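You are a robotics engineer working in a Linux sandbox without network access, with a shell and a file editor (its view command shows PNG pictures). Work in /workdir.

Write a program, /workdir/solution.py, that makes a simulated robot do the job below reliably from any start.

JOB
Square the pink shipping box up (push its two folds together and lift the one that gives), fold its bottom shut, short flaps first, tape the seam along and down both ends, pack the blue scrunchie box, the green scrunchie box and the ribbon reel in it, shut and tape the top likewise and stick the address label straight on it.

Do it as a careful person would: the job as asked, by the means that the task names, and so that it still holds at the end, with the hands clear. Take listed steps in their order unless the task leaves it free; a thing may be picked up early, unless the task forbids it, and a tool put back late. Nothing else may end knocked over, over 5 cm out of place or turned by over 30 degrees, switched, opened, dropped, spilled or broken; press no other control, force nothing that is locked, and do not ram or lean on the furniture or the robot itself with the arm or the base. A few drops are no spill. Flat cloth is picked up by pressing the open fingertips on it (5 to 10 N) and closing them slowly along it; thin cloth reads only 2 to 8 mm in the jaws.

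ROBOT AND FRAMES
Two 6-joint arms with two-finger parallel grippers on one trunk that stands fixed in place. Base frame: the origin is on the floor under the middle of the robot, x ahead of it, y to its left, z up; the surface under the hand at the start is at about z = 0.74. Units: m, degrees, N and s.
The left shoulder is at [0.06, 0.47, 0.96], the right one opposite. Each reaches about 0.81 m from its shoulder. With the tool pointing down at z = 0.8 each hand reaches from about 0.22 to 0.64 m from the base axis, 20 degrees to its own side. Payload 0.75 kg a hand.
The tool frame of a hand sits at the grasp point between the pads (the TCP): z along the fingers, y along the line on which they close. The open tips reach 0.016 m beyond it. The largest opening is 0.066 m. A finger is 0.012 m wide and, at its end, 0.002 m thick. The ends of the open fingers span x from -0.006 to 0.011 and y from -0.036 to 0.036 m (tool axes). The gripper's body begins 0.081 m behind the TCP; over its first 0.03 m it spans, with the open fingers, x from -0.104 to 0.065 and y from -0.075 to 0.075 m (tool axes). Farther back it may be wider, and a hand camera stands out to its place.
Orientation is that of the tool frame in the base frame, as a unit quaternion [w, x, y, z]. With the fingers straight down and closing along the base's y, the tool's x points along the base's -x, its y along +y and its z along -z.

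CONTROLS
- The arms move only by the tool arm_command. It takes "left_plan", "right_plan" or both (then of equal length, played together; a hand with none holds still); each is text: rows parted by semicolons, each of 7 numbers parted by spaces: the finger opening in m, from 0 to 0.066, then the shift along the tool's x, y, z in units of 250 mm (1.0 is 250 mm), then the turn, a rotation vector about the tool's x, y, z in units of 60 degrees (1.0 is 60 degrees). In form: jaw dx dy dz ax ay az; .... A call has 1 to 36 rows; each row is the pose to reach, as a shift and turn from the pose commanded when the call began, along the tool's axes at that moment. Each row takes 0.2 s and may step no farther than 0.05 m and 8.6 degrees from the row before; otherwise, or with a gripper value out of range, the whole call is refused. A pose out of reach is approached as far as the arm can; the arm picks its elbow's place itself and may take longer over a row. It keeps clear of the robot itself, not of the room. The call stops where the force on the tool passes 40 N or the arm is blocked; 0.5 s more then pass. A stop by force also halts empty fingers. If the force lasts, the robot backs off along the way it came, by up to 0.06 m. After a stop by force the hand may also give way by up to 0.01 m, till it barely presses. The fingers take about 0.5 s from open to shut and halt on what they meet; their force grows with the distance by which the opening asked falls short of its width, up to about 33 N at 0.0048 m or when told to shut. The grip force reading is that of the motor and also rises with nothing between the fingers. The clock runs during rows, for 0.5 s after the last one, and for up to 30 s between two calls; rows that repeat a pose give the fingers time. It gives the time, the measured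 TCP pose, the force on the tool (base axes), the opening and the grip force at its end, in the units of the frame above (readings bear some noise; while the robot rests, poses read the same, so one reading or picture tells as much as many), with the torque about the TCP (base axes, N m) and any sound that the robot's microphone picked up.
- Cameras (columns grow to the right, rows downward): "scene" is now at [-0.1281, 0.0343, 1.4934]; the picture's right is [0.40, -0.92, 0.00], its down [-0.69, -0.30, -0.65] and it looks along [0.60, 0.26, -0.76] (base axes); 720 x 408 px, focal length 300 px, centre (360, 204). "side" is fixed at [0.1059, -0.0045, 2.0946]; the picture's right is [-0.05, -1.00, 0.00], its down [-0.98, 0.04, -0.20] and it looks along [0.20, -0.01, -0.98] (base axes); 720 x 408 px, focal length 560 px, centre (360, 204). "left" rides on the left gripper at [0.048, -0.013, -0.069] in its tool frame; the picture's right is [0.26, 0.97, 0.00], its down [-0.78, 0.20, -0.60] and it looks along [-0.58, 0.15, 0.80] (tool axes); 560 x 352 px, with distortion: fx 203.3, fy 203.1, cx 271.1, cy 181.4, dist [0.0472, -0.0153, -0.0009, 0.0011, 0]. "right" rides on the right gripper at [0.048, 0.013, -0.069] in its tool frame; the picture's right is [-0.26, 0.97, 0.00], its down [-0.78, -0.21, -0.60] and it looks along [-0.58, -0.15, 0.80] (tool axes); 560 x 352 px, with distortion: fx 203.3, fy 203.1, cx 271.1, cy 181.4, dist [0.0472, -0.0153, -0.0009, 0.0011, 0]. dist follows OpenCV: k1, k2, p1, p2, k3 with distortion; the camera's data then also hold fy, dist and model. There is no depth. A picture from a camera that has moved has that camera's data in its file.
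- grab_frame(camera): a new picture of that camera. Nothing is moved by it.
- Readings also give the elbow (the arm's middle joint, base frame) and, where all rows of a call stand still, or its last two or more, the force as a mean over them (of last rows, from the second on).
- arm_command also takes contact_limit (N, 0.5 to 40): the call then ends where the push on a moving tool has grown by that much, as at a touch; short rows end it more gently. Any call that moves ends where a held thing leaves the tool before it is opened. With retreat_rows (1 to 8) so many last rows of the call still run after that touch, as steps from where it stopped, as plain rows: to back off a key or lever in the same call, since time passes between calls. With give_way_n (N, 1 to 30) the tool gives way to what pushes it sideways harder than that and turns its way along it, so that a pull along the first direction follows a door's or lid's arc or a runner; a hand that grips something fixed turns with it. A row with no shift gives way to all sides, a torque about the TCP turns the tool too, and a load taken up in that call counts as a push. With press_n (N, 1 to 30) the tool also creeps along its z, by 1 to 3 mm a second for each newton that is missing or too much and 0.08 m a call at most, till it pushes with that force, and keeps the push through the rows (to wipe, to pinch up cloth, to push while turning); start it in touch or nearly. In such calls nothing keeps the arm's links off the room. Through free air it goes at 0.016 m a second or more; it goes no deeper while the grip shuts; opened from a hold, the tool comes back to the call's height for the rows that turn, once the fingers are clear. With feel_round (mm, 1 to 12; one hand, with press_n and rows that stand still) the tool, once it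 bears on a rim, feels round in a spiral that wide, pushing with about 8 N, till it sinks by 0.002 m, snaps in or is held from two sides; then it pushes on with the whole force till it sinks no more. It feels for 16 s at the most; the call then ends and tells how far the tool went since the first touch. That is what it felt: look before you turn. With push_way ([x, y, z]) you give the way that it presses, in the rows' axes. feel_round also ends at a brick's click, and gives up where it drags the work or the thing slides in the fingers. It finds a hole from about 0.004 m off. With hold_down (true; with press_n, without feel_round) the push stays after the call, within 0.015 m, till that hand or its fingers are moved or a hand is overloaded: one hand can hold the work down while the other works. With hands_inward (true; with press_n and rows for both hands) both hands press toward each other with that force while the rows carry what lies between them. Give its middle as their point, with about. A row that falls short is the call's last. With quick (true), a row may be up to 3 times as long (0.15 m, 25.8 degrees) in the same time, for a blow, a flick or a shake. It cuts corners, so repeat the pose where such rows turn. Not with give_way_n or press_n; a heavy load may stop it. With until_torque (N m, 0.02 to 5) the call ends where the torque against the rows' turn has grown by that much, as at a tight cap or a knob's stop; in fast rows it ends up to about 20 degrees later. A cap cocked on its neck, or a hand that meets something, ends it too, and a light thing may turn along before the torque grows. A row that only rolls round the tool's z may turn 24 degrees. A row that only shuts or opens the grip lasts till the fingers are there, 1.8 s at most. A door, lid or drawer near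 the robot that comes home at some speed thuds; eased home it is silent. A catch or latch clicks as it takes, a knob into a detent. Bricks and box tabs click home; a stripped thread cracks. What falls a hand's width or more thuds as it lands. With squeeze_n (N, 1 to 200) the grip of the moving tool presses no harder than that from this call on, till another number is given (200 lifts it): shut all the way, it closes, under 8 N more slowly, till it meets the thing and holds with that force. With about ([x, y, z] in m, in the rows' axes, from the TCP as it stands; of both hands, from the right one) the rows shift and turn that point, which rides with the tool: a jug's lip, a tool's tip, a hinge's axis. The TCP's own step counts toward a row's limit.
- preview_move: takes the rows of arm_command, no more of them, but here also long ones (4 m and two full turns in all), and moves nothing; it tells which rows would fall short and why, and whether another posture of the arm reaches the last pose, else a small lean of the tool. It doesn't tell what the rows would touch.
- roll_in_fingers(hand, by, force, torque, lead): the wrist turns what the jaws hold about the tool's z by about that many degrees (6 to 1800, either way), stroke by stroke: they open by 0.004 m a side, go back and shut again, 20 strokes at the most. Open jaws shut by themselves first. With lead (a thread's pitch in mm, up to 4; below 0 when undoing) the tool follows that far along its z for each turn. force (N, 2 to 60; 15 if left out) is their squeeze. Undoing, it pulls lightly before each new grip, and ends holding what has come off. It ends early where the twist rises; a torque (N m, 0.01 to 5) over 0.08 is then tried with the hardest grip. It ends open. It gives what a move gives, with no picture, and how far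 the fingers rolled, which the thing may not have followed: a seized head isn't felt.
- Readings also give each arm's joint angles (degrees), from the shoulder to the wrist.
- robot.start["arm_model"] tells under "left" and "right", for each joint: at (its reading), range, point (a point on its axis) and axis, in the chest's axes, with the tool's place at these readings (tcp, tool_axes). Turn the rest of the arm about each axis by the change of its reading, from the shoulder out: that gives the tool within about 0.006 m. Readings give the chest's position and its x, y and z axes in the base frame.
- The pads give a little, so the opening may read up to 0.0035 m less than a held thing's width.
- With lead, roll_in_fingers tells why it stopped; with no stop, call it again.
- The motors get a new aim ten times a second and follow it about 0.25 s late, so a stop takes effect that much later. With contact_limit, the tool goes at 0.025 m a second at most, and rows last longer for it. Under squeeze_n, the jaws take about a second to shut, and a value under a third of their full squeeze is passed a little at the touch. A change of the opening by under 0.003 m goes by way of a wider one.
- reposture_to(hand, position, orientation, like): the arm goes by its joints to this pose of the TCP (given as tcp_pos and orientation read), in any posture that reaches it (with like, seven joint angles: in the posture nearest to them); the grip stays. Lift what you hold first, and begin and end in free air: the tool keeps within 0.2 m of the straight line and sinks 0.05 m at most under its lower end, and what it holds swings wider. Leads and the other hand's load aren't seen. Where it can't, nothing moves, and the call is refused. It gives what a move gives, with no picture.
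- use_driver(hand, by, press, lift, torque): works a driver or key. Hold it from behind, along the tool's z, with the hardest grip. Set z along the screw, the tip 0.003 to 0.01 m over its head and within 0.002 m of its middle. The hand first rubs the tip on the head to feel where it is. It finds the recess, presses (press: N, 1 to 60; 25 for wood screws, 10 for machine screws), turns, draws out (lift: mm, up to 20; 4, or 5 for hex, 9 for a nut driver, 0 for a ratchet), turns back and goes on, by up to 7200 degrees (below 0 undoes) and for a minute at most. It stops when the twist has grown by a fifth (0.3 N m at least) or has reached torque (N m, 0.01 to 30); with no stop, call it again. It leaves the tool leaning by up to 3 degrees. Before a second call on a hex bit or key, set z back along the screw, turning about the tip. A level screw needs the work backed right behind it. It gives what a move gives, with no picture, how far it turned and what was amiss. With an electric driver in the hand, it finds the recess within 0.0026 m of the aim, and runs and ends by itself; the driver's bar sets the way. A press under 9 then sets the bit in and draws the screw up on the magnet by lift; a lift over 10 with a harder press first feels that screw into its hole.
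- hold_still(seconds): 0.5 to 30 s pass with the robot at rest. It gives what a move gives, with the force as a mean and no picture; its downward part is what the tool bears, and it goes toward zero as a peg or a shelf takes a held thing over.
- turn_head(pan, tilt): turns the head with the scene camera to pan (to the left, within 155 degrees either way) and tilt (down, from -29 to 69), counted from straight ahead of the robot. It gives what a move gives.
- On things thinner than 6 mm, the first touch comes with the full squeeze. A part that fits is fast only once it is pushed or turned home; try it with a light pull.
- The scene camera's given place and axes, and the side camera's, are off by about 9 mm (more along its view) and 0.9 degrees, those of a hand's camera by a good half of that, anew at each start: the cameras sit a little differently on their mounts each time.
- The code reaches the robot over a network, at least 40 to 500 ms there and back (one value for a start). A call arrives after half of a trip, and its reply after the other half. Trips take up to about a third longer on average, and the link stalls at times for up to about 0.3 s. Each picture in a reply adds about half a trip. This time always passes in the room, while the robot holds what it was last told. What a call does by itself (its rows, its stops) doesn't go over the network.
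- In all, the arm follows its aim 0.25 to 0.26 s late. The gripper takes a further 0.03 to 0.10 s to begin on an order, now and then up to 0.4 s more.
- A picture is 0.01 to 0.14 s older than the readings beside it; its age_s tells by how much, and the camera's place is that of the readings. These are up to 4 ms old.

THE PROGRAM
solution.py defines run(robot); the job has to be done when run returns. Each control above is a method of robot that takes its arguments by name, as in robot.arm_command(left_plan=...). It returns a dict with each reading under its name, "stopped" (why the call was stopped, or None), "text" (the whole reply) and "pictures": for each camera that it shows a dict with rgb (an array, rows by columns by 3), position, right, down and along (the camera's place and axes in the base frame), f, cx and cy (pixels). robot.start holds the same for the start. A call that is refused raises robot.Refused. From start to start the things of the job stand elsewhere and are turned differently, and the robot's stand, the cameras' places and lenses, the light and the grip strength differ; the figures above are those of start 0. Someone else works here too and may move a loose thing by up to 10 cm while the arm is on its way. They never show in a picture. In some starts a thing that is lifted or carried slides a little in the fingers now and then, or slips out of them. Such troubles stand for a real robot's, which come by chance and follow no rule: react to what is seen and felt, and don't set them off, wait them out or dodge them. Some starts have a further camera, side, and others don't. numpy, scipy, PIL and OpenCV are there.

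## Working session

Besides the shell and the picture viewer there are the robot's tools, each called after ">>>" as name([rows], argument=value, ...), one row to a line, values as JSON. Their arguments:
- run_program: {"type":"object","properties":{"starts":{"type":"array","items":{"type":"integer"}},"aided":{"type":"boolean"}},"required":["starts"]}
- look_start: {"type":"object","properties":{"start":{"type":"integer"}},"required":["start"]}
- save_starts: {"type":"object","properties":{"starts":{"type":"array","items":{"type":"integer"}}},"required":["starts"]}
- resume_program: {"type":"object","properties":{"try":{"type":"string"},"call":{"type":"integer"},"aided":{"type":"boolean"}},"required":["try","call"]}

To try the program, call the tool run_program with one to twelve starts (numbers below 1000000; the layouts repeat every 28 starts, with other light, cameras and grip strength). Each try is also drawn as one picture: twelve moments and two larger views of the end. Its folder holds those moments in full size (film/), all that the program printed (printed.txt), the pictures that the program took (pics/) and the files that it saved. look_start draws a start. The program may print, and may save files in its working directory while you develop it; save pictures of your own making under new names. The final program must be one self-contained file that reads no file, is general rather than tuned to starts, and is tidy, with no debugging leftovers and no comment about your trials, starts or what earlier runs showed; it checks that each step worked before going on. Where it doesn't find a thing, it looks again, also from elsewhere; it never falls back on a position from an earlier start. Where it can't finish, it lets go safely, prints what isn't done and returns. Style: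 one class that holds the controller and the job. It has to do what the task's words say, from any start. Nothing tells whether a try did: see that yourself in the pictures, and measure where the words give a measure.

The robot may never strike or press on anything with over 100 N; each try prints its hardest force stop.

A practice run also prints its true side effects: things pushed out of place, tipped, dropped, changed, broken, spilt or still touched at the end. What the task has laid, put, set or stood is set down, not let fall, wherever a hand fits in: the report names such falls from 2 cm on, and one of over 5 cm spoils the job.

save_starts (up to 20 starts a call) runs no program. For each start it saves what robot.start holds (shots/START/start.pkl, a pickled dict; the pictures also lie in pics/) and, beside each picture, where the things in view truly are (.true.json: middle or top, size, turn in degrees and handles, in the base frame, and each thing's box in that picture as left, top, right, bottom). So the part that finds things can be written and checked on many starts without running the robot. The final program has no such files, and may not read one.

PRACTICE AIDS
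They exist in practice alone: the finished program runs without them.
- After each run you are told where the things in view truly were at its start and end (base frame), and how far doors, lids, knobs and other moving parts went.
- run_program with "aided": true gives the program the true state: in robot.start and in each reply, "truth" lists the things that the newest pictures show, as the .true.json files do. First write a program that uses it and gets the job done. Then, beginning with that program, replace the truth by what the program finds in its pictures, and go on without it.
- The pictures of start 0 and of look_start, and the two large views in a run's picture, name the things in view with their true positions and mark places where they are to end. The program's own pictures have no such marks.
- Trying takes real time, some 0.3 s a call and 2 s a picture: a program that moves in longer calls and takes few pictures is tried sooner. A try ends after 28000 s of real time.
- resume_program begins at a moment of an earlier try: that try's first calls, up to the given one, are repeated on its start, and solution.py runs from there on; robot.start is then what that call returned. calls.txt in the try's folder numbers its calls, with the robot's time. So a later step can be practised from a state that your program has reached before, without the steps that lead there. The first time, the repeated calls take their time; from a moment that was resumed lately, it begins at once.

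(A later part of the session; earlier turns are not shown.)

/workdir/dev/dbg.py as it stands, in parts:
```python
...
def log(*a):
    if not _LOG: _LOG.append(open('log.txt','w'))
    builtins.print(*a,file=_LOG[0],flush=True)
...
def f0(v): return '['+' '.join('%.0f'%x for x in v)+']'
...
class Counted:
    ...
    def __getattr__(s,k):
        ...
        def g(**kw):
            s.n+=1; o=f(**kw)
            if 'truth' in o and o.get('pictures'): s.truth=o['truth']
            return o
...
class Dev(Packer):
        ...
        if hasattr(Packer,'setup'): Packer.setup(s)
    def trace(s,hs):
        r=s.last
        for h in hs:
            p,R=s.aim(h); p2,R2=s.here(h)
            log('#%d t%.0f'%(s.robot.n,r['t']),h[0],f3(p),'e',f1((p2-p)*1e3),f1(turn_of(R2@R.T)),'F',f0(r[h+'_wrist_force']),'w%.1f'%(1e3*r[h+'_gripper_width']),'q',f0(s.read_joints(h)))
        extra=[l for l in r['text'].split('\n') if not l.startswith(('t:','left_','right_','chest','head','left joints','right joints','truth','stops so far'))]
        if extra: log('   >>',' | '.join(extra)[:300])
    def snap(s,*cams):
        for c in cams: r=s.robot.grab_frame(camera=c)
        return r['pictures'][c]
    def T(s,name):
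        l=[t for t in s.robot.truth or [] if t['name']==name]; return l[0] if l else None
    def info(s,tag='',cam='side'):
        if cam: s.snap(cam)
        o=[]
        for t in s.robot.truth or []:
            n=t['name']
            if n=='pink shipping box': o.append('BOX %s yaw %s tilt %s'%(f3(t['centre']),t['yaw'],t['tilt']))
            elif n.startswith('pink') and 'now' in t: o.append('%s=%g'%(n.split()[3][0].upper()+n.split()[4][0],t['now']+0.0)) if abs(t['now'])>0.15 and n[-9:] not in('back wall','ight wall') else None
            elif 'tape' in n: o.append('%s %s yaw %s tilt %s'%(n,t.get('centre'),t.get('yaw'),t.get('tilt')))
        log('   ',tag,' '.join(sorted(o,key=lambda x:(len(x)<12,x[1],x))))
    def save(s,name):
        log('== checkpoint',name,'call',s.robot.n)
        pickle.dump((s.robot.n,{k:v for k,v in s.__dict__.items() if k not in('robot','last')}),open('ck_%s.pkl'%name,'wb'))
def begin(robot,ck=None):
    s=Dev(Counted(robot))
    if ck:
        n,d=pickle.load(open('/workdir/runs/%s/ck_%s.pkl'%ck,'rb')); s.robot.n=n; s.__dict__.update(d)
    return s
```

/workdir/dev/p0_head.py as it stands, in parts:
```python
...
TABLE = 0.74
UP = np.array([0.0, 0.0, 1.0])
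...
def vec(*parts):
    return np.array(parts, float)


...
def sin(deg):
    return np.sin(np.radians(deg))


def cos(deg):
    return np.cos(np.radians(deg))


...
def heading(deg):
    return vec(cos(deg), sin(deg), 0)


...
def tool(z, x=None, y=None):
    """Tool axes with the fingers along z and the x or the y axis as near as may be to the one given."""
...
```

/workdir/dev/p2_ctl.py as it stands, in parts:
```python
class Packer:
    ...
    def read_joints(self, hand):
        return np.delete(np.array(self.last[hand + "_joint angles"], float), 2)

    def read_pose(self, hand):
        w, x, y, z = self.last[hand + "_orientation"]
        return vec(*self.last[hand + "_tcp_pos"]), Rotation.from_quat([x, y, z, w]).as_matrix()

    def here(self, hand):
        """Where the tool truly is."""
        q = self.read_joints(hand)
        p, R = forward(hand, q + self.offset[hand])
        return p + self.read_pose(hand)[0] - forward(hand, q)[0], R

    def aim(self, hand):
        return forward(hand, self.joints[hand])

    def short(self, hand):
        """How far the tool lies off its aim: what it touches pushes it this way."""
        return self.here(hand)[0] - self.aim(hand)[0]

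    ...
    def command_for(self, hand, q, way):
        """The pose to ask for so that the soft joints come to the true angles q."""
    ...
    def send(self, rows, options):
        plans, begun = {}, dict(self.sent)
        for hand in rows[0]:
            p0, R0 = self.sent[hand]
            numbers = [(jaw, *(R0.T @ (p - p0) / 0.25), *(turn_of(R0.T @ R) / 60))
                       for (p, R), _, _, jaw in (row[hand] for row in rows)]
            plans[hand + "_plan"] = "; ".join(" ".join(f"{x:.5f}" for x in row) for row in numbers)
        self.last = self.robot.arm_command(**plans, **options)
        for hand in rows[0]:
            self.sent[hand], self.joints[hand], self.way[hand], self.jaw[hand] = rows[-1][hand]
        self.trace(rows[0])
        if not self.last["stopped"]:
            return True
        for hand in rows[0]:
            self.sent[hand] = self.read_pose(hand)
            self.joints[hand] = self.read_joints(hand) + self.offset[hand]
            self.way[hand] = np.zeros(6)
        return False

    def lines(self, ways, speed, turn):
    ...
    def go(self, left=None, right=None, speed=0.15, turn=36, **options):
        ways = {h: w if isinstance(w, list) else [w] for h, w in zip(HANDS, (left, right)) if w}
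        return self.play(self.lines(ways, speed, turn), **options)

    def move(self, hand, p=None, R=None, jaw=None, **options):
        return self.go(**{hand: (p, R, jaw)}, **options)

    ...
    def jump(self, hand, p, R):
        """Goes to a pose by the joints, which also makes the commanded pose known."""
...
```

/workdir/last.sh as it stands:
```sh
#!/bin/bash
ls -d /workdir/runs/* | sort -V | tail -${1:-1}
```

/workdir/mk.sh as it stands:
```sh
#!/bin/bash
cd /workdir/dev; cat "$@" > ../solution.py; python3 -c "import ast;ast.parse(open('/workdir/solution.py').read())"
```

View /workdir/tmp/a.png

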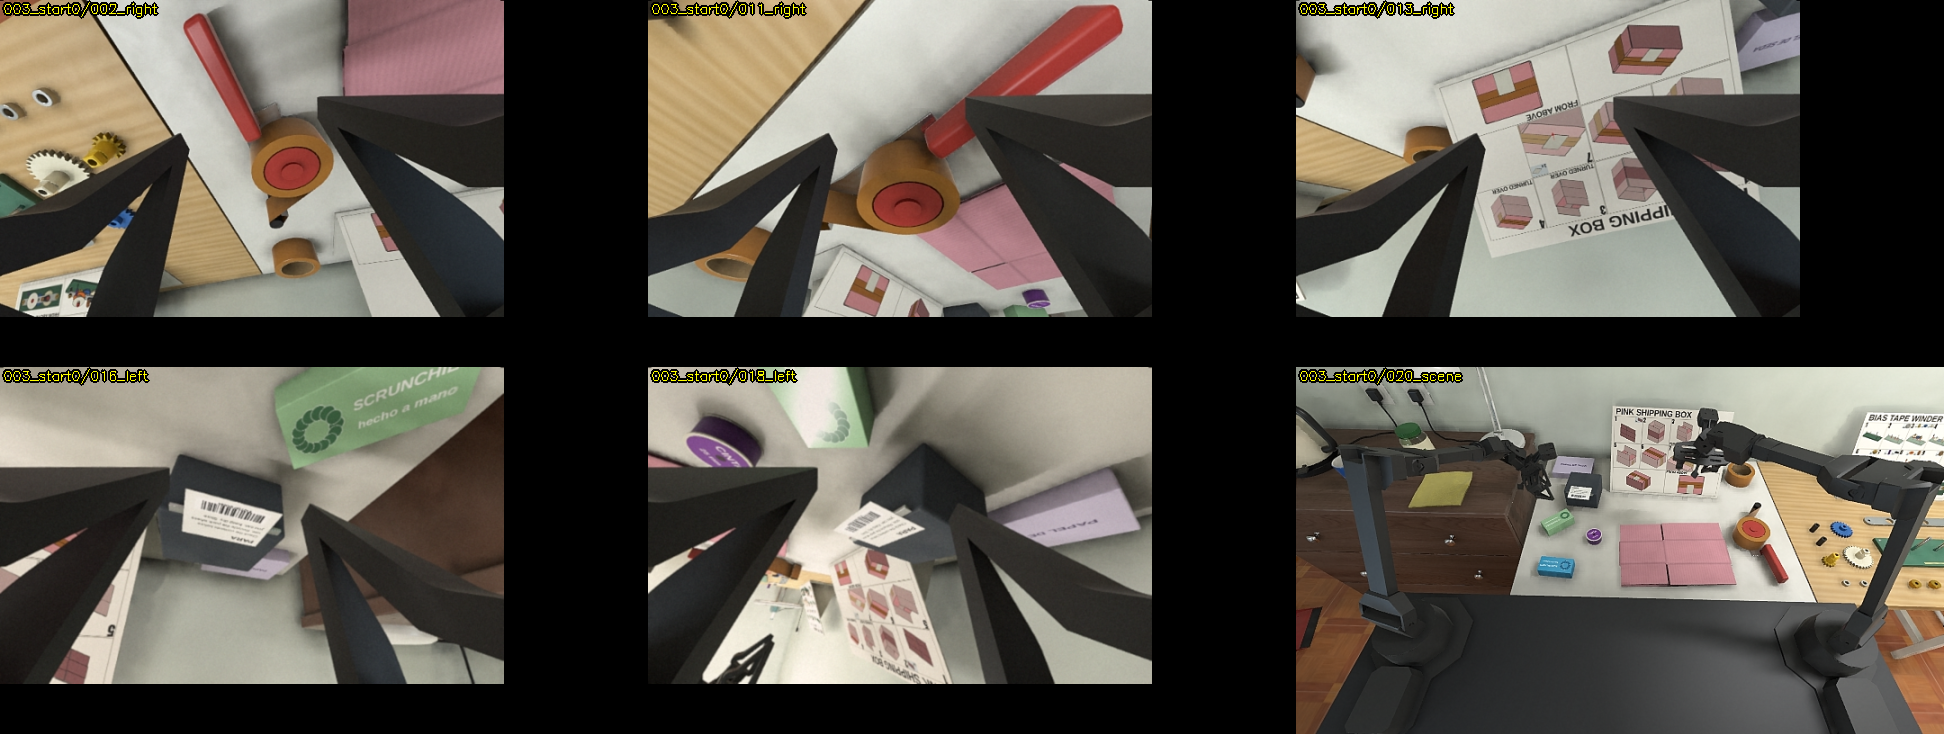

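```bash
cd /workdir/dev; python3 - <<'EOF'
s=open('dbg.py').read()
s=s.replace("if 'truth' in o and o.get('pictures'): s.truth=o['truth']","if 'truth' in o: s.truth=o['truth']")
s=s.replace("def info(s,tag='',cam='side'):","def info(s,tag='',cam=None):")
s=s.replace("    def trace(s,hs):\n        r=s.last\n        for h in hs:","    verbose=True\n    def trace(s,hs):\n        r=s.last\n        for h in hs if s.verbose or r['stopped'] else ():")
s=s.replace("[:300]","[:420]")
open('dbg.py','w').write(s)
EOF
cat > e5.py <<'EOF'
def run(robot):
    s=begin(robot,('008_start3','a'))
    e=heading(-85); n=np.cross(UP,e)
    lean=lambda d,a: tool(d*sin(a)-UP*cos(a),x=-d)
    tip=vec(-0.002,0,0.016)
    L=s.aim('left')[0]+s.aim('left')[1]@tip+0.002*e; R=s.aim('right')[0]+s.aim('right')[1]@tip-0.002*e
    L[2]=TABLE+0.002; R[2]=TABLE+0.002   # touch level, as read
    def P(th,push,zl=0.002,dz=0.0,al=22,ar=0):
        RL,RR=lean(e,al),lean(-e,ar)
        back=-0.3*max(push,0)*n
        C=R+0.15*(cos(th)-1)*e+(0.15*(sin(th)-sin(2))+0.002+dz)*UP
        return (L+zl*UP+push*e+back-RL@tip,RL,0),(C-push*e+back-RR@tip,RR,0)
    def seq(ps,speed=0.05):
        return s.go(left=[p[0] for p in ps],right=[p[1] for p in ps],speed=speed)
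    s.snap('side')
    seq([P(2,-0.007,0.007,0.004),P(2,-0.004,0.001),P(2,0.003,0.001),P(2,0.02,0.005,0.003)]); s.info('push')
    seq([P(10,0.018,0.005),P(20,0.012,0.004)]); s.info('20')
    seq([P(t,0.005,0.003,-0.008) for t in(35,50,65,80,90)],0.1); s.snap('side'); s.info('90'); s.snap('scene','side')
    s.save('a')
    for th in(90,100,110):
        seq([P(th,0.004,0.003,-0.012,al=22+th-90)],0.1); s.info('held %d'%th)
        s.move('right',*P(th-45,-0.02,0.003,0.04)[1]); s.info('free'); s.robot.hold_still(seconds=3); s.info('later')
        w=s.T('pink shipping box left wall') or s.T('pink shipping box right wall')
        seq([P(w['now'],-0.01,0.003,-0.012)],0.1)
        seq([P(t,0.004,0.003,-0.012) for t in np.linspace(w['now'],90,4)],0.1)
    s.snap('scene','side')
EOF
../mk.sh p0_head.py p2_ctl.py dbg.py e5.py
```

```text
(no output)
```

>>> resume_program(try="008_start3", call=11, aided=true)

```text
start 3: the program ran to its end; ended at 62 s after 24 calls; force stops 2, the hardest at 40 N; side effects: order box left is still touched; picture: runs/012_start3/film.png
truly, at the start (base frame, m): pink shipping box middle [0.402, 0.024, 0.742], turned -85.0 degrees; scrunchie box middle [0.341, 0.204, 0.757], turned -80.0 degrees; pink shipping box inside top [0.36, 0.02, 0.818], turned -85.0 degrees; scrunchie box middle [0.426, 0.267, 0.757], turned -85.0 degrees; ribbon reel middle [0.524, 0.184, 0.753], turned -153.0 degrees; address label middle [0.596, 0.204, 0.816], turned -77.0 degrees; pink shipping box left bottom flap middle [0.317, 0.047, 0.748], turned to 0.0 degrees (shut 90.0, open 0.0); pink shipping box front bottom flap middle [0.316, 0.017, 0.742], turned to 0.0 degrees (shut 90.0, open 0.0); pink shipping box back bottom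 flap middle [0.328, -0.133, 0.751], turned to 0.0 degrees (shut 90.0, open 0.0); pink shipping box left wall middle [0.399, 0.054, 0.748], turned to 2.0 degrees (shut 90.0, open 0.0); pink shipping box back wall middle [0.414, -0.126, 0.751], turned to 178.0 degrees (shut 90.0, open 0.0); pink shipping box left top flap middle [0.481, 0.06, 0.748], turned to 0.0 degrees (shut 90.0, open 0.0); pink shipping box front top flap middle [0.488, 0.031, 0.742], turned to 0.0 degrees (shut 90.0, open 0.0); pink shipping box back top flap middle [0.5, -0.119, 0.751], turned to 0.0 degrees (shut 90.0, open 0.0); label feeder middle [0.647, 0.216, 0.777], turned -77.0 degrees; yellow rag middle [0.543, 0.608, 0.863], its own corners [[0.454, 0.68, 0.863], [0.472, 0.523, 0.863], [0.628, 0.538, 0.866], [0.611, 0.694, 0.863]], 100% lying open
truly, at the end (base frame, m): pink shipping box middle [0.419, 0.048, 0.742], turned -81.0 degrees; scrunchie box middle [0.338, 0.217, 0.757], turned -80.0 degrees; pink shipping box inside top [0.378, 0.041, 0.818], turned -81.0 degrees; scrunchie box middle [0.426, 0.267, 0.757], turned -85.0 degrees; ribbon reel middle [0.524, 0.196, 0.753], turned -156.0 degrees; address label middle [0.596, 0.204, 0.816], turned -77.0 degrees; pink shipping box left wall middle [0.415, 0.077, 0.748], turned to 2.0 degrees (shut 90.0, open 0.0); pink shipping box left bottom flap middle [0.333, 0.064, 0.748], turned to 0.2 degrees (shut 90.0, open 0.0); pink shipping box left top flap middle [0.496, 0.09, 0.748], turned to 0.0 degrees (shut 90.0, open 0.0); pink shipping box front bottom flap middle [0.334, 0.034, 0.742], turned to 0.0 degrees (shut 90.0, open 0.0); pink shipping box front top flap middle [0.505, 0.061, 0.742], turned to 0.2 degrees (shut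 90.0, open 0.0); pink shipping box back wall middle [0.443, -0.1, 0.751], turned to 178.0 degrees (shut 90.0, open 0.0); pink shipping box back bottom flap middle [0.358, -0.114, 0.751], turned to 0.5 degrees (shut 90.0, open 0.0); pink shipping box back top flap middle [0.529, -0.087, 0.751], turned to 0.4 degrees (shut 90.0, open 0.0); label feeder middle [0.647, 0.216, 0.777], turned -77.0 degrees; shipping box leaflet middle [0.759, -0.101, 0.873], turned -95.0 degrees
truly, parts that move: pink shipping box left bottom flap turns from 90 (shut) to 0 (open) degrees: 0 at the start, 0 to 0.2 on the way, 0.2 at the end; pink shipping box front bottom flap turns from 90 (shut) to 0 (open) degrees: 0 at the start, -0.1 to 0 on the way, 0 at the end; pink shipping box back bottom flap turns from 90 (shut) to 0 (open) degrees: 0 at the start, 0 to 0.5 on the way, 0.5 at the end; pink shipping box left wall turns from 90 (shut) to 0 (open) degrees: 2 at the start, 2 to 2 on the way, 2 at the end; pink shipping box back wall turns from 90 (shut) to 0 (open) degrees: 178 at the start, 178 to 178 on the way, 178 at the end; pink shipping box left top flap turns from 90 (shut) to 0 (open) degrees: 0 at the start, -0.2 to 0 on the way, 0 at the end; pink shipping box front top flap turns from 90 (shut) to 0 (open) degrees: 0 at the start, 0 to 0.6 on the way, 0.2 at the end; pink shipping box back top flap turns from 90 (shut) to 0 (open) degrees: 0 at the start, 0 to 0.4 on the way, 0.4 at the end
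```

```bash
cd /workdir; cat $(./last.sh)/log.txt | cut -c1-420
```

```text
#13 t16 l [0.388 0.117 0.761] e [10.6 19.8 -0.4] [0.9 0.3 1.3] F [-12 29 13] w0.0 q [39 36 102 29 31 -71]
#13 t16 r [0.417 -0.214 0.763] e [7.4 -22.7 -2.0] [-2.1 0.4 -1.2] F [-9 -25 6] w0.0 q [35 36 99 -5 46 -58]
    push BOX [0.403 0.024 0.742] yaw -86.0 tilt 0 Lw=2
#14 t18 l [0.390 0.125 0.760] e [8.7 11.2 0.6] [0.4 -0.2 0.1] F [7 7 -2] w0.0 q [39 36 102 30 30 -73]
#14 t18 r [0.419 -0.212 0.806] e [8.7 -20.9 -1.5] [-1.9 -0.0 -0.9] F [-0 -16 -6] w0.0 q [35 31 97 -5 52 -58]
    20 BOX [0.405 0.024 0.755] yaw -85.0 tilt 7 Lw=2
#15 t20 l [0.391 0.132 0.759] e [8.6 13.9 1.5] [0.6 0.2 0.8] F [-1 2 2] w0.0 q [38 35 104 31 30 -74]
#15 t20 r [0.409 -0.079 0.897] e [51.7 -122.8 -15.4] [-3.5 -1.4 -5.8] F [12 6 -0] w0.0 q [37 31 80 -6 69 -52]
   >> stopped in row 8 (right hand): the force on the tool passed its limit at 40 N (the readings are from after the stop); the commanded pose is now the measured one
    90 BOX [0.415 0.038 0.777] yaw -80.0 tilt 19 Ft=0.6 Lt=-0.2 Lw=2
== checkpoint a call 18
#19 t24 l [0.391 0.133 0.759] e [8.8 13.8 1.5] [0.8 0.0 0.6] F [-1 2 1] w0.0 q [38 35 104 30 30 -74]
#19 t24 r [0.410 -0.080 0.893] e [72.1 -101.3 24.6] [-2.3 -5.0 -9.0] F [5 3 3] w0.0 q [38 32 70 -8 74 -47]
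   >> stopped in row 7 (right hand): the force on the tool passed its limit at 40 N (the readings are from after the stop); the commanded pose is now the measured one
    held 90 BOX [0.422 0.044 0.788] yaw -75.0 tilt 25 Ft=0.6 Lt=-0.2 Lw=2
#20 t25 r [0.422 -0.209 0.901] e [2.3 3.9 13.4] [1.3 -1.3 0.2] F [11 9 -1] w0.0 q [37 21 90 -2 66 -58]
    free BOX [0.419 0.032 0.742] yaw -79.0 tilt 0 Bb=0.5 Lb=0.2 Rb=-0.2 Ft=0.2 Lw=2
    later BOX [0.419 0.032 0.742] yaw -79.0 tilt 0 Bb=0.5 Lb=0.2 Rb=-0.2 Ft=0.2 Lw=2
#22 t31 l [0.391 0.147 0.759] e [6.4 -3.4 11.5] [-0.8 -1.1 0.2] F [9 -6 -5] w0.0 q [38 34 105 33 29 -77]
#22 t31 r [0.425 -0.243 0.748] e [3.1 6.6 11.5] [1.3 -1.0 0.3] F [3 2 4] w0.0 q [34 35 101 -2 42 -63]
#23 t35 l [0.391 0.133 0.759] e [5.8 -3.0 9.6] [-0.6 -1.2 0.1] F [-8 7 3] w0.0 q [40 35 103 31 30 -74]
#23 t35 r [0.410 -0.080 0.893] e [-1.1 3.0 14.6] [1.5 -1.0 0.2] F [-11 -13 -1] w0.0 q [50 36 65 -2 76 -46]
#24 t36 l [0.391 0.136 0.758] e [6.1 -5.1 11.3] [-1.0 -1.0 -0.2] F [3 -1 4] w0.0 q [36 35 108 60 28 -104]
#24 t36 r [0.408 -0.054 0.890] e [-0.4 3.4 14.8] [1.3 -1.0 0.1] F [-11 -15 -2] w0.0 q [52 41 57 -2 79 -44]
    held 100 BOX [0.420 0.043 0.742] yaw -80.0 tilt 0 Bb=0.5 Lb=0.2 Bt=0.4 Ft=0.2 Lw=2
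#25 t38 r [0.421 -0.189 0.918] e [0.1 3.8 12.7] [1.3 -1.0 0.3] F [10 9 1] w0.0 q [40 22 85 -2 70 -56]
    free BOX [0.420 0.043 0.742] yaw -80.0 tilt 0 Bb=0.5 Lb=0.2 Ft=0.2 Lw=2
    later BOX [0.420 0.043 0.742] yaw -80.0 tilt 0 Bb=0.5 Lb=0.2 Ft=0.2 Lw=2
#27 t44 l [0.391 0.147 0.759] e [6.5 -2.7 11.2] [-0.6 -1.3 0.4] F [-2 1 -6] w0.0 q [38 34 105 32 29 -76]
#27 t44 r [0.425 -0.243 0.748] e [2.5 8.5 12.3] [1.3 -1.0 -0.2] F [3 2 4] w0.0 q [34 35 101 -2 42 -62]
#28 t48 l [0.391 0.133 0.759] e [6.0 -3.2 9.6] [-0.7 -1.0 0.2] F [-6 6 4] w0.0 q [40 35 103 31 30 -74]
#28 t48 r [0.410 -0.080 0.893] e [0.1 2.1 14.9] [1.2 -0.9 0.2] F [-10 -12 -2] w0.0 q [50 37 65 -2 76 -46]
#29 t49 l [0.391 0.138 0.756] e [6.0 -6.6 12.9] [-0.8 -1.8 -0.8] F [0 -0 7] w0.0 q [33 36 112 85 33 -132]
#29 t49 r [0.405 -0.029 0.884] e [1.0 1.8 16.8] [1.5 -1.1 -0.1] F [-11 -17 -2] w0.0 q [54 46 49 -2 82 -42]
    held 110 BOX [0.420 0.044 0.742] yaw -80.0 tilt 0 Bb=0.5 Lb=0.2 Bt=0.4 Ft=0.2 Lw=2
#30 t51 r [0.419 -0.167 0.931] e [-0.7 3.9 16.6] [1.3 -1.2 -0.0] F [11 10 2] w0.0 q [42 24 80 -2 74 -54]
    free BOX [0.420 0.044 0.742] yaw -80.0 tilt 0 Bb=0.5 Lb=0.2 Ft=0.2 Lw=2
    later BOX [0.420 0.044 0.742] yaw -80.0 tilt 0 Bb=0.5 Lb=0.2 Ft=0.2 Lw=2
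#32 t58 l [0.391 0.147 0.759] e [5.7 -2.9 10.4] [-0.7 -1.1 0.2] F [-1 1 -6] w0.0 q [38 34 105 33 29 -77]
#32 t58 r [0.425 -0.243 0.748] e [2.4 9.0 12.8] [1.2 -0.9 -0.0] F [2 2 4] w0.0 q [34 35 100 -2 42 -62]
#33 t61 l [0.391 0.133 0.759] e [5.6 -2.9 9.7] [-0.9 -1.1 0.3] F [-6 6 4] w0.0 q [40 35 103 32 30 -74]
#33 t61 r [0.410 -0.080 0.893] e [-0.5 2.9 15.1] [1.3 -1.0 0.2] F [-10 -12 -2] w0.0 q [50 37 65 -2 76 -46]
```

```bash
cd /workdir/dev; python3 - <<'EOF'
s=open('p2_ctl.py').read()
s=s.replace("""            self.sent[hand] = self.read_pose(hand)
            self.joints[hand] = self.read_joints(hand) + self.offset[hand]
            self.way[hand] = np.zeros(6)
""","""            self.joints[hand] = self.read_joints(hand) + self.offset[hand]
            self.way[hand] = np.zeros(6)
            self.sent[hand] = self.command_for(hand, self.joints[hand], self.way[hand])
""")
open('p2_ctl.py','w').write(s)
EOF
cat > e6.py <<'EOF'
def run(robot):
    s=begin(robot,('008_start3','a')); s.verbose=False
    e=heading(-85); n=np.cross(UP,e)
    lean=lambda d,a: tool(d*sin(a)-UP*cos(a),x=-d)
    tip=vec(-0.002,0,0.016)
    L=s.aim('left')[0]+s.aim('left')[1]@tip+0.002*e; R=s.aim('right')[0]+s.aim('right')[1]@tip-0.002*e
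    L[2]=TABLE+0.002; R[2]=TABLE+0.002   # touch level, as read
    s.snap('side'); c0=vec(*s.T('pink shipping box')['centre']); c0[2]=0
    def wall(): return s.T('pink shipping box left wall')['now']
    def P(al,ar,zl,zr,push,d):
        RL,RR=lean(e,al),lean(-e,ar)
        back=-0.35*max(push,0)*n+d
        return (L+zl*UP+push*e+back-RL@tip,RL,0),(R+zr*UP-push*e+back-RR@tip,RR,0)
    def seq(ps,speed=0.05):
        return s.go(left=[p[0] for p in ps],right=[p[1] for p in ps],speed=speed)
    tz=lambda h:(s.here(h)[0]+s.here(h)[1]@tip)[2]-TABLE-0.002
    for al,ar,zr in [(a,0,0.002) for a in(25,28,31,35,22,18,14)]+[(25,-10,0.002),(25,7,0.002),(25,20,0.009),(25,20,0.0105),(30,-10,0.002),(30,20,0.0095)]:
        b=s.T('pink shipping box'); d=vec(*b['centre'])-c0; d[2]=0; d=d-(d@n)*n+0.003*n
        zl=0.011*sin(al)-0.003
        seq([P(al,ar,zl+0.007,zr+0.004,-0.007,d),P(al,ar,zl,zr,-0.004,d),P(al,ar,zl,zr,0.003,d)])
        out=[]; w0=wall()
        for push in(0.012,0.017,0.022,0.0221,0.0222):
            ok=seq([P(al,ar,zl+0.2*push,zr+0.3*push+(0.004 if push>0.02215 else 0),push,d)]); out.append(wall())
            if not ok or wall()>w0+2: break
        log('try',al,ar,zr,'w0',w0,out,'tipz %.1f %.1f'%(tz('left')*1e3,tz('right')*1e3),'F',f0(s.last['left_wrist_force']),f0(s.last['right_wrist_force']),s.T('pink shipping box')['centre'],s.T('pink shipping box')['tilt'])
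        w=wall(); up=0.15*sin(w)
        seq([P(al,ar,zl+0.002,zr+up,0.0,d),P(al,ar,zl+0.008,zr+up,-0.008,d)])
        if not ok:
            a,b=P(al,ar,zl+0.01,0.02,-0.008,d); s.jump('left',*a[:2]); s.jump('right',*b[:2])
        if w>2.05:
            RR=lean(-e,0); top=R+d-0.02*e-RR@tip
            log('   released',wall())
            s.go(right=[(top+0.028*e+(up+0.02)*UP,RR),(top+(up+0.02)*UP,),(top+0.014*UP,)],speed=0.08)
            for k in range(10):
                if wall()<=2.05: break
                s.move('right',top+(0.013-0.001*k)*UP)
            log('   closed',wall(),k)
            s.go(right=[(top+0.025*UP,),(top+0.028*e+0.025*UP,)],speed=0.08)
EOF
../mk.sh p0_head.py p2_ctl.py dbg.py e6.py
```

```text
(no output)
```

>>> resume_program(try="008_start3", call=11, aided=true)

```text
start 3: the program ran to its end; ended at 146 s after 106 calls; force stops 4, the hardest at 40 N; side effects: order box back is still touched; picture: runs/013_start3/film.png
truly, at the start (base frame, m): pink shipping box middle [0.402, 0.024, 0.742], turned -85.0 degrees; scrunchie box middle [0.341, 0.204, 0.757], turned -80.0 degrees; pink shipping box inside top [0.36, 0.02, 0.818], turned -85.0 degrees; scrunchie box middle [0.426, 0.267, 0.757], turned -85.0 degrees; ribbon reel middle [0.524, 0.184, 0.753], turned -153.0 degrees; address label middle [0.596, 0.204, 0.816], turned -77.0 degrees; pink shipping box left bottom flap middle [0.317, 0.047, 0.748], turned to 0.0 degrees (shut 90.0, open 0.0); pink shipping box front bottom flap middle [0.316, 0.017, 0.742], turned to 0.0 degrees (shut 90.0, open 0.0); pink shipping box back bottom flap middle [0.328, -0.133, 0.751], turned to 0.0 degrees (shut 90.0, open 0.0); pink shipping box left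 wall middle [0.399, 0.054, 0.748], turned to 2.0 degrees (shut 90.0, open 0.0); pink shipping box back wall middle [0.414, -0.126, 0.751], turned to 178.0 degrees (shut 90.0, open 0.0); pink shipping box left top flap middle [0.481, 0.06, 0.748], turned to 0.0 degrees (shut 90.0, open 0.0); pink shipping box front top flap middle [0.488, 0.031, 0.742], turned to 0.0 degrees (shut 90.0, open 0.0); pink shipping box back top flap middle [0.5, -0.119, 0.751], turned to 0.0 degrees (shut 90.0, open 0.0); label feeder middle [0.647, 0.216, 0.777], turned -77.0 degrees; yellow rag middle [0.543, 0.608, 0.863], its own corners [[0.454, 0.68, 0.863], [0.472, 0.523, 0.863], [0.628, 0.538, 0.866], [0.611, 0.694, 0.863]], 100% lying open
truly, at the end (base frame, m): pink shipping box middle [0.396, 0.001, 0.743], turned -85.0 degrees; scrunchie box middle [0.336, 0.219, 0.757], turned -82.0 degrees; pink shipping box inside top [0.355, -0.004, 0.82], turned -85.0 degrees; scrunchie box middle [0.426, 0.267, 0.757], turned -85.0 degrees; ribbon reel middle [0.524, 0.184, 0.753], turned -153.0 degrees; address label middle [0.596, 0.204, 0.816], turned -77.0 degrees; pink shipping box right wall middle [0.413, -0.178, 0.743], turned to 2.0 degrees (shut 90.0, open 0.0); pink shipping box back wall middle [0.41, -0.148, 0.75], turned to 178.0 degrees (shut 90.0, open 0.0); pink shipping box right top flap middle [0.495, -0.17, 0.744], turned to 0.4 degrees (shut 90.0, open 0.0); pink shipping box right bottom flap middle [0.331, -0.186, 0.744], turned to 0.3 degrees (shut 90.0, open 0.0); pink shipping box left wall middle [0.394, 0.031, 0.75], turned to 2.0 degrees (shut 90.0, open 0.0); pink shipping box back top flap middle [0.496, -0.14, 0.75], turned to 0.0 degrees (shut 90.0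, open 0.0); pink shipping box left top flap middle [0.476, 0.039, 0.75], turned to -0.0 degrees (shut 90.0, open 0.0); pink shipping box back bottom flap middle [0.325, -0.156, 0.75], turned to 0.1 degrees (shut 90.0, open 0.0); pink shipping box left bottom flap middle [0.312, 0.023, 0.75], turned to 0.0 degrees (shut 90.0, open 0.0); pink shipping box front top flap middle [0.482, 0.009, 0.743], turned to 0.4 degrees (shut 90.0, open 0.0)
truly, parts that move: pink shipping box left bottom flap turns from 90 (shut) to 0 (open) degrees: 0 at the start, 0 to 0 on the way, 0 at the end; pink shipping box front bottom flap turns from 90 (shut) to 0 (open) degrees: 0 at the start, 0 to 0.4 on the way, 0.4 at the end; pink shipping box back bottom flap turns from 90 (shut) to 0 (open) degrees: 0 at the start, 0 to 0.1 on the way, 0.1 at the end; pink shipping box left wall turns from 90 (shut) to 0 (open) degrees: 2 at the start, 2 to 5.2 on the way, 2 at the end; pink shipping box back wall turns from 90 (shut) to 0 (open) degrees: 178 at the start, 174.7 to 178 on the way, 178 at the end; pink shipping box left top flap turns from 90 (shut) to 0 (open) degrees: 0 at the start, 0 to 0 on the way, -0 at the end; pink shipping box front top flap turns from 90 (shut) to 0 (open) degrees: 0 at the start, 0 to 0.4 on the way, 0.4 at the end; pink shipping box back top flap turns from 90 (shut) to 0 (open) degrees: 0 at the start, 0 to 0 on the way, 0 at the end
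```

```bash
cd /workdir; cat $(./last.sh)/log.txt | cut -c1-420
```

```text
try 25 0 0.002 w0 2.0 [2.0, 2.0, 2.5, 2.8, 3.2] tipz 5.0 7.3 F [-10 30 14] [2 -19 -8] [0.404, 0.022, 0.743] 0
   released 2.0
   closed 2.0 0
try 28 0 0.002 w0 2.0 [2.0, 2.6, 2.9, 3.1, 3.8] tipz 5.7 6.8 F [-8 29 14] [6 -19 -7] [0.403, 0.022, 0.743] 0
   released 2.0
   closed 2.0 0
#34 t43 l [0.389 0.116 0.762] e [10.9 20.8 -0.9] [0.8 0.5 1.3] F [0 0 1] w0.1 q [36 36 107 53 28 -96]
#34 t43 r [0.418 -0.212 0.767] e [10.3 -27.9 -3.1] [-2.2 0.5 -1.1] F [-2 -3 -0] w0.0 q [34 36 98 -5 47 -59]
   >> stopped in row 1 (left hand): the force on the tool passed its limit at 40 N (the readings are from after the stop); the commanded pose is now the measured one
try 31 0 0.002 w0 2.0 [2.0, 2.1, 2.1] tipz 6.1 5.5 F [0 0 1] [-2 -3 -0] [0.404, 0.021, 0.743] 0
   released 2.0
   closed 2.0 0
#43 t54 l [0.389 0.118 0.762] e [12.7 21.2 -1.0] [0.7 0.0 1.7] F [1 -1 -0] w0.0 q [35 36 109 66 28 -110]
#43 t54 r [0.418 -0.211 0.767] e [8.3 -26.4 -1.7] [-2.2 0.7 -1.1] F [-2 -2 -1] w0.0 q [34 36 98 -4 47 -58]
   >> stopped in row 1 (left hand): the force on the tool passed its limit at 40 N (the readings are from after the stop); the commanded pose is now the measured one
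try 35 0 0.002 w0 2.0 [2.0, 2.0, 2.0] tipz 6.6 6.8 F [1 -1 -0] [-2 -2 -1] [0.404, 0.022, 0.742] 0
try 22 0 0.002 w0 2.0 [2.0, 2.0, 2.0, 2.0, 2.0] tipz 4.4 7.4 F [-8 29 14] [3 -20 -6] [0.405, 0.023, 0.743] 0
try 18 0 0.002 w0 2.0 [2.0, 2.0, 2.0, 2.0, 2.0] tipz 3.7 6.9 F [-11 30 15] [-1 -20 -7] [0.401, 0.023, 0.743] 0
try 14 0 0.002 w0 2.0 [2.0, 2.0, 2.0, 2.0, 2.0] tipz 2.8 6.7 F [-8 29 12] [0 -22 -8] [0.399, 0.023, 0.745] 1
#72 t89 l [0.389 0.117 0.762] e [10.9 22.3 -1.0] [1.1 0.4 1.6] F [-1 0 2] w0.0 q [38 36 104 36 29 -78]
#72 t89 r [0.417 -0.207 0.767] e [10.0 -25.3 -0.8] [-2.1 0.1 -1.6] F [-3 -2 0] w0.0 q [39 39 92 -14 56 -48]
   >> stopped in row 1 (left hand): the force on the tool passed its limit at 40 N (the readings are from after the stop); the commanded pose is now the measured one
try 25 -10 0.002 w0 2.0 [2.0, 2.0, 2.0, 2.0] tipz 4.9 7.9 F [-1 0 2] [-3 -2 0] [0.397, 0.024, 0.742] 0
try 25 7 0.002 w0 2.0 [2.0, 2.1, 2.1, 2.3, 2.9] tipz 5.0 6.2 F [-12 32 16] [5 -19 -9] [0.397, 0.022, 0.742] 0
   released 2.0
   closed 2.0 0
#89 t110 l [0.389 0.115 0.762] e [11.3 21.8 -1.1] [1.3 0.4 1.5] F [-1 0 1] w0.0 q [38 36 103 35 29 -77]
#89 t110 r [0.418 -0.217 0.772] e [11.3 -23.3 -4.3] [-1.6 -0.2 -1.2] F [-2 -1 -0] w0.0 q [26 32 106 26 37 -91]
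   >> stopped in row 1 (left hand): the force on the tool passed its limit at 40 N (the readings are from after the stop); the commanded pose is now the measured one
try 25 20 0.009 w0 2.0 [2.2, 2.6, 2.9, 2.0] tipz 4.8 11.1 F [-1 0 1] [-2 -1 -0] [0.396, 0.022, 0.742] 0
try 25 20 0.0105 w0 2.0 [2.0, 2.2, 2.4, 2.6, 5.2] tipz 5.0 16.4 F [-13 32 16] [5 -16 -6] [0.399, 0.022, 0.742] 0
   released 2.0
   closed 2.0 0
try 30 -10 0.002 w0 2.0 [2.0, 2.9, 3.4, 3.7, 3.9] tipz 5.9 8.8 F [-10 30 16] [2 -20 -7] [0.4, 0.021, 0.743] 1
   released 2.0
   closed 2.0 0
try 30 20 0.0095 w0 2.0 [2.0, 2.0, 2.0, 2.0, 2.0] tipz 6.5 23.2 F [-5 5 3] [6 2 -6] [0.396, 0.002, 0.745] 2
```

```bash
cd /workdir/dev; cat > e5.py <<'EOF'
def run(robot):
    s=begin(robot,('008_start3','a')); s.verbose=False
    e=heading(-85); n=np.cross(UP,e)
    lean=lambda d,a: tool(d*sin(a)-UP*cos(a),x=-d)
    tip=vec(-0.002,0,0.016)
    L=s.aim('left')[0]+s.aim('left')[1]@tip+0.002*e; R=s.aim('right')[0]+s.aim('right')[1]@tip-0.002*e
    L[2]=TABLE+0.002; R[2]=TABLE+0.002   # touch level, as read
    def P(th,push,zl=0.002,dz=0.0,al=28,ar=0,lift=0):
        RL,RR=lean(e,al),lean(-e,ar)
        back=-0.3*max(push,0)*n
        C=R+0.15*(cos(th)-1)*e+(0.15*(sin(th)-sin(2))+0.002+dz+lift)*UP-lift**2/0.72*e
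        return (L+zl*UP+push*e+back-RL@tip,RL,0),(C-push*e+back-RR@tip,RR,0)
    def seq(ps,speed=0.05):
        return s.go(left=[p[0] for p in ps],right=[p[1] for p in ps],speed=speed)
    T=lambda h:s.here(h)[0]+s.here(h)[1]@tip
    def rep(tag):
        s.info('%s d=%.1f F %s %s short %s %s'%(tag,np.linalg.norm(T('left')-T('right'))*1e3,f0(s.last['left_wrist_force']),f0(s.last['right_wrist_force']),f0(s.short('left')*1e3),f0(s.short('right')*1e3)))
    def wall():
        w=s.T('pink shipping box left wall') or s.T('pink shipping box right wall'); return w['now']
    s.snap('side')
    seq([P(2,-0.007,0.009,0.004),P(2,-0.004,0.002),P(2,0.003,0.002),P(2,0.019,0.007,0.005)]); rep('push')
    for lift in(0.01,0.02,0.03,0.04,0.05,0.06):
        seq([P(2,0.019,0.007,0.005,lift=lift)]); rep('lift %.2f'%lift)
    if wall()<15: return
    for t in(35,50,65,80,90):
        seq([P(t,0.006,0.005,-0.008)],0.1); rep('arc %d'%t)
    s.snap('scene','side')
    s.save('a')
    for th in(90,100,110):
        seq([P(th,0.006,0.005,-0.012,al=28+(th-90)/2)],0.1); rep('held %d'%th)
        for t in range(th-10,0,-10):
            seq([P(t,0.0,0.005,-0.012)],0.1); rep('  back %d'%t)
            if wall()>t+5: break
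        s.robot.hold_still(seconds=5); s.info('later')
        seq([P(t,0.004,0.005,-0.012) for t in np.linspace(t,90,4)],0.1)
    s.snap('scene','side')
EOF
../mk.sh p0_head.py p2_ctl.py dbg.py e5.py
```

```text
(no output)
```

>>> resume_program(try="008_start3", call=11, aided=true)

```text
start 3: the program ran to its end; ended at 99 s after 53 calls; force stops 8, the hardest at 40 N; side effects: order box right is still touched; order box left is still touched; picture: runs/014_start3/film.png
truly, at the start (base frame, m): pink shipping box middle [0.402, 0.024, 0.742], turned -85.0 degrees; scrunchie box middle [0.341, 0.204, 0.757], turned -80.0 degrees; pink shipping box inside top [0.36, 0.02, 0.818], turned -85.0 degrees; scrunchie box middle [0.426, 0.267, 0.757], turned -85.0 degrees; ribbon reel middle [0.524, 0.184, 0.753], turned -153.0 degrees; address label middle [0.596, 0.204, 0.816], turned -77.0 degrees; pink shipping box left bottom flap middle [0.317, 0.047, 0.748], turned to 0.0 degrees (shut 90.0, open 0.0); pink shipping box front bottom flap middle [0.316, 0.017, 0.742], turned to 0.0 degrees (shut 90.0, open 0.0); pink shipping box back bottom flap middle [0.328, -0.133, 0.751], turned to 0.0 degrees (shut 90.0, open 0.0); pink shipping box left wall middle [0.399, 0.054, 0.748], turned to 2.0 degrees (shut 90.0, open 0.0); pink shipping box back wall middle [0.414, -0.126, 0.751], turned to 178.0 degrees (shut 90.0, open 0.0); pink shipping box left top flap middle [0.481, 0.06, 0.748], turned to 0.0 degrees (shut 90.0, open 0.0); pink shipping box front top flap middle [0.488, 0.031, 0.742], turned to 0.0 degrees (shut 90.0, open 0.0); pink shipping box back top flap middle [0.5, -0.119, 0.751], turned to 0.0 degrees (shut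 90.0, open 0.0); label feeder middle [0.647, 0.216, 0.777], turned -77.0 degrees; yellow rag middle [0.543, 0.608, 0.863], its own corners [[0.454, 0.68, 0.863], [0.472, 0.523, 0.863], [0.628, 0.538, 0.866], [0.611, 0.694, 0.863]], 100% lying open
truly, at the end (base frame, m): pink shipping box middle [0.417, 0.026, 0.744], turned -81.0 degrees; scrunchie box middle [0.338, 0.222, 0.757], turned -78.0 degrees; scrunchie box middle [0.426, 0.267, 0.757], turned -85.0 degrees; ribbon reel middle [0.525, 0.195, 0.753], turned -151.0 degrees; address label middle [0.596, 0.204, 0.816], turned -77.0 degrees; pink shipping box left wall middle [0.404, 0.111, 0.82], turned to 74.8 degrees (shut 90.0, open 0.0); pink shipping box right wall middle [0.437, -0.1, 0.815], turned to 74.8 degrees (shut 90.0, open 0.0); pink shipping box left bottom flap middle [0.323, 0.098, 0.82], turned to 0.0 degrees (shut 90.0, open 0.0); pink shipping box left top flap middle [0.486, 0.123, 0.82], turned to 0.2 degrees (shut 90.0, open 0.0); pink shipping box back wall middle [0.423, -0.015, 0.891], turned to 105.2 degrees (shut 90.0, open 0.0); pink shipping box right bottom flap middle [0.355, -0.113, 0.815], turned to -0.0 degrees (shut 90.0, open 0.0); pink shipping box right top flap middle [0.518, -0.088, 0.815], turned to -0.0 degrees (shut 90.0, open 0.0); pink shipping box front bottom flap middle [0.332, 0.013, 0.744], turned to 0.2 degrees (shut 90.0, open 0.0); pink shipping box back bottom flap middle [0.338, -0.028, 0.891], turned to 0.0 degrees (shut 90.0, open 0.0); pink shipping box back top flap middle [0.509, -0.002, 0.891], turned to 0.0 degrees (shut 90.0, open 0.0); pink shipping box front top flap middle [0.503, 0.039, 0.744], turned to 0.6 degrees (shut 90.0, open 0.0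)
truly, parts that move: pink shipping box left bottom flap turns from 90 (shut) to 0 (open) degrees: 0 at the start, 0 to 0 on the way, 0 at the end; pink shipping box front bottom flap turns from 90 (shut) to 0 (open) degrees: 0 at the start, 0 to 0.2 on the way, 0.2 at the end; pink shipping box back bottom flap turns from 90 (shut) to 0 (open) degrees: 0 at the start, 0 to 0 on the way, 0 at the end; pink shipping box left wall turns from 90 (shut) to 0 (open) degrees: 2 at the start, 2 to 81.2 on the way, 74.8 at the end; pink shipping box back wall turns from 90 (shut) to 0 (open) degrees: 178 at the start, 98.8 to 178 on the way, 105.2 at the end; pink shipping box left top flap turns from 90 (shut) to 0 (open) degrees: 0 at the start, 0 to 0.2 on the way, 0.2 at the end; pink shipping box front top flap turns from 90 (shut) to 0 (open) degrees: 0 at the start, 0 to 0.9 on the way, 0.6 at the end; pink shipping box back top flap turns from 90 (shut) to 0 (open) degrees: 0 at the start, 0 to 0 on the way, 0 at the end
```

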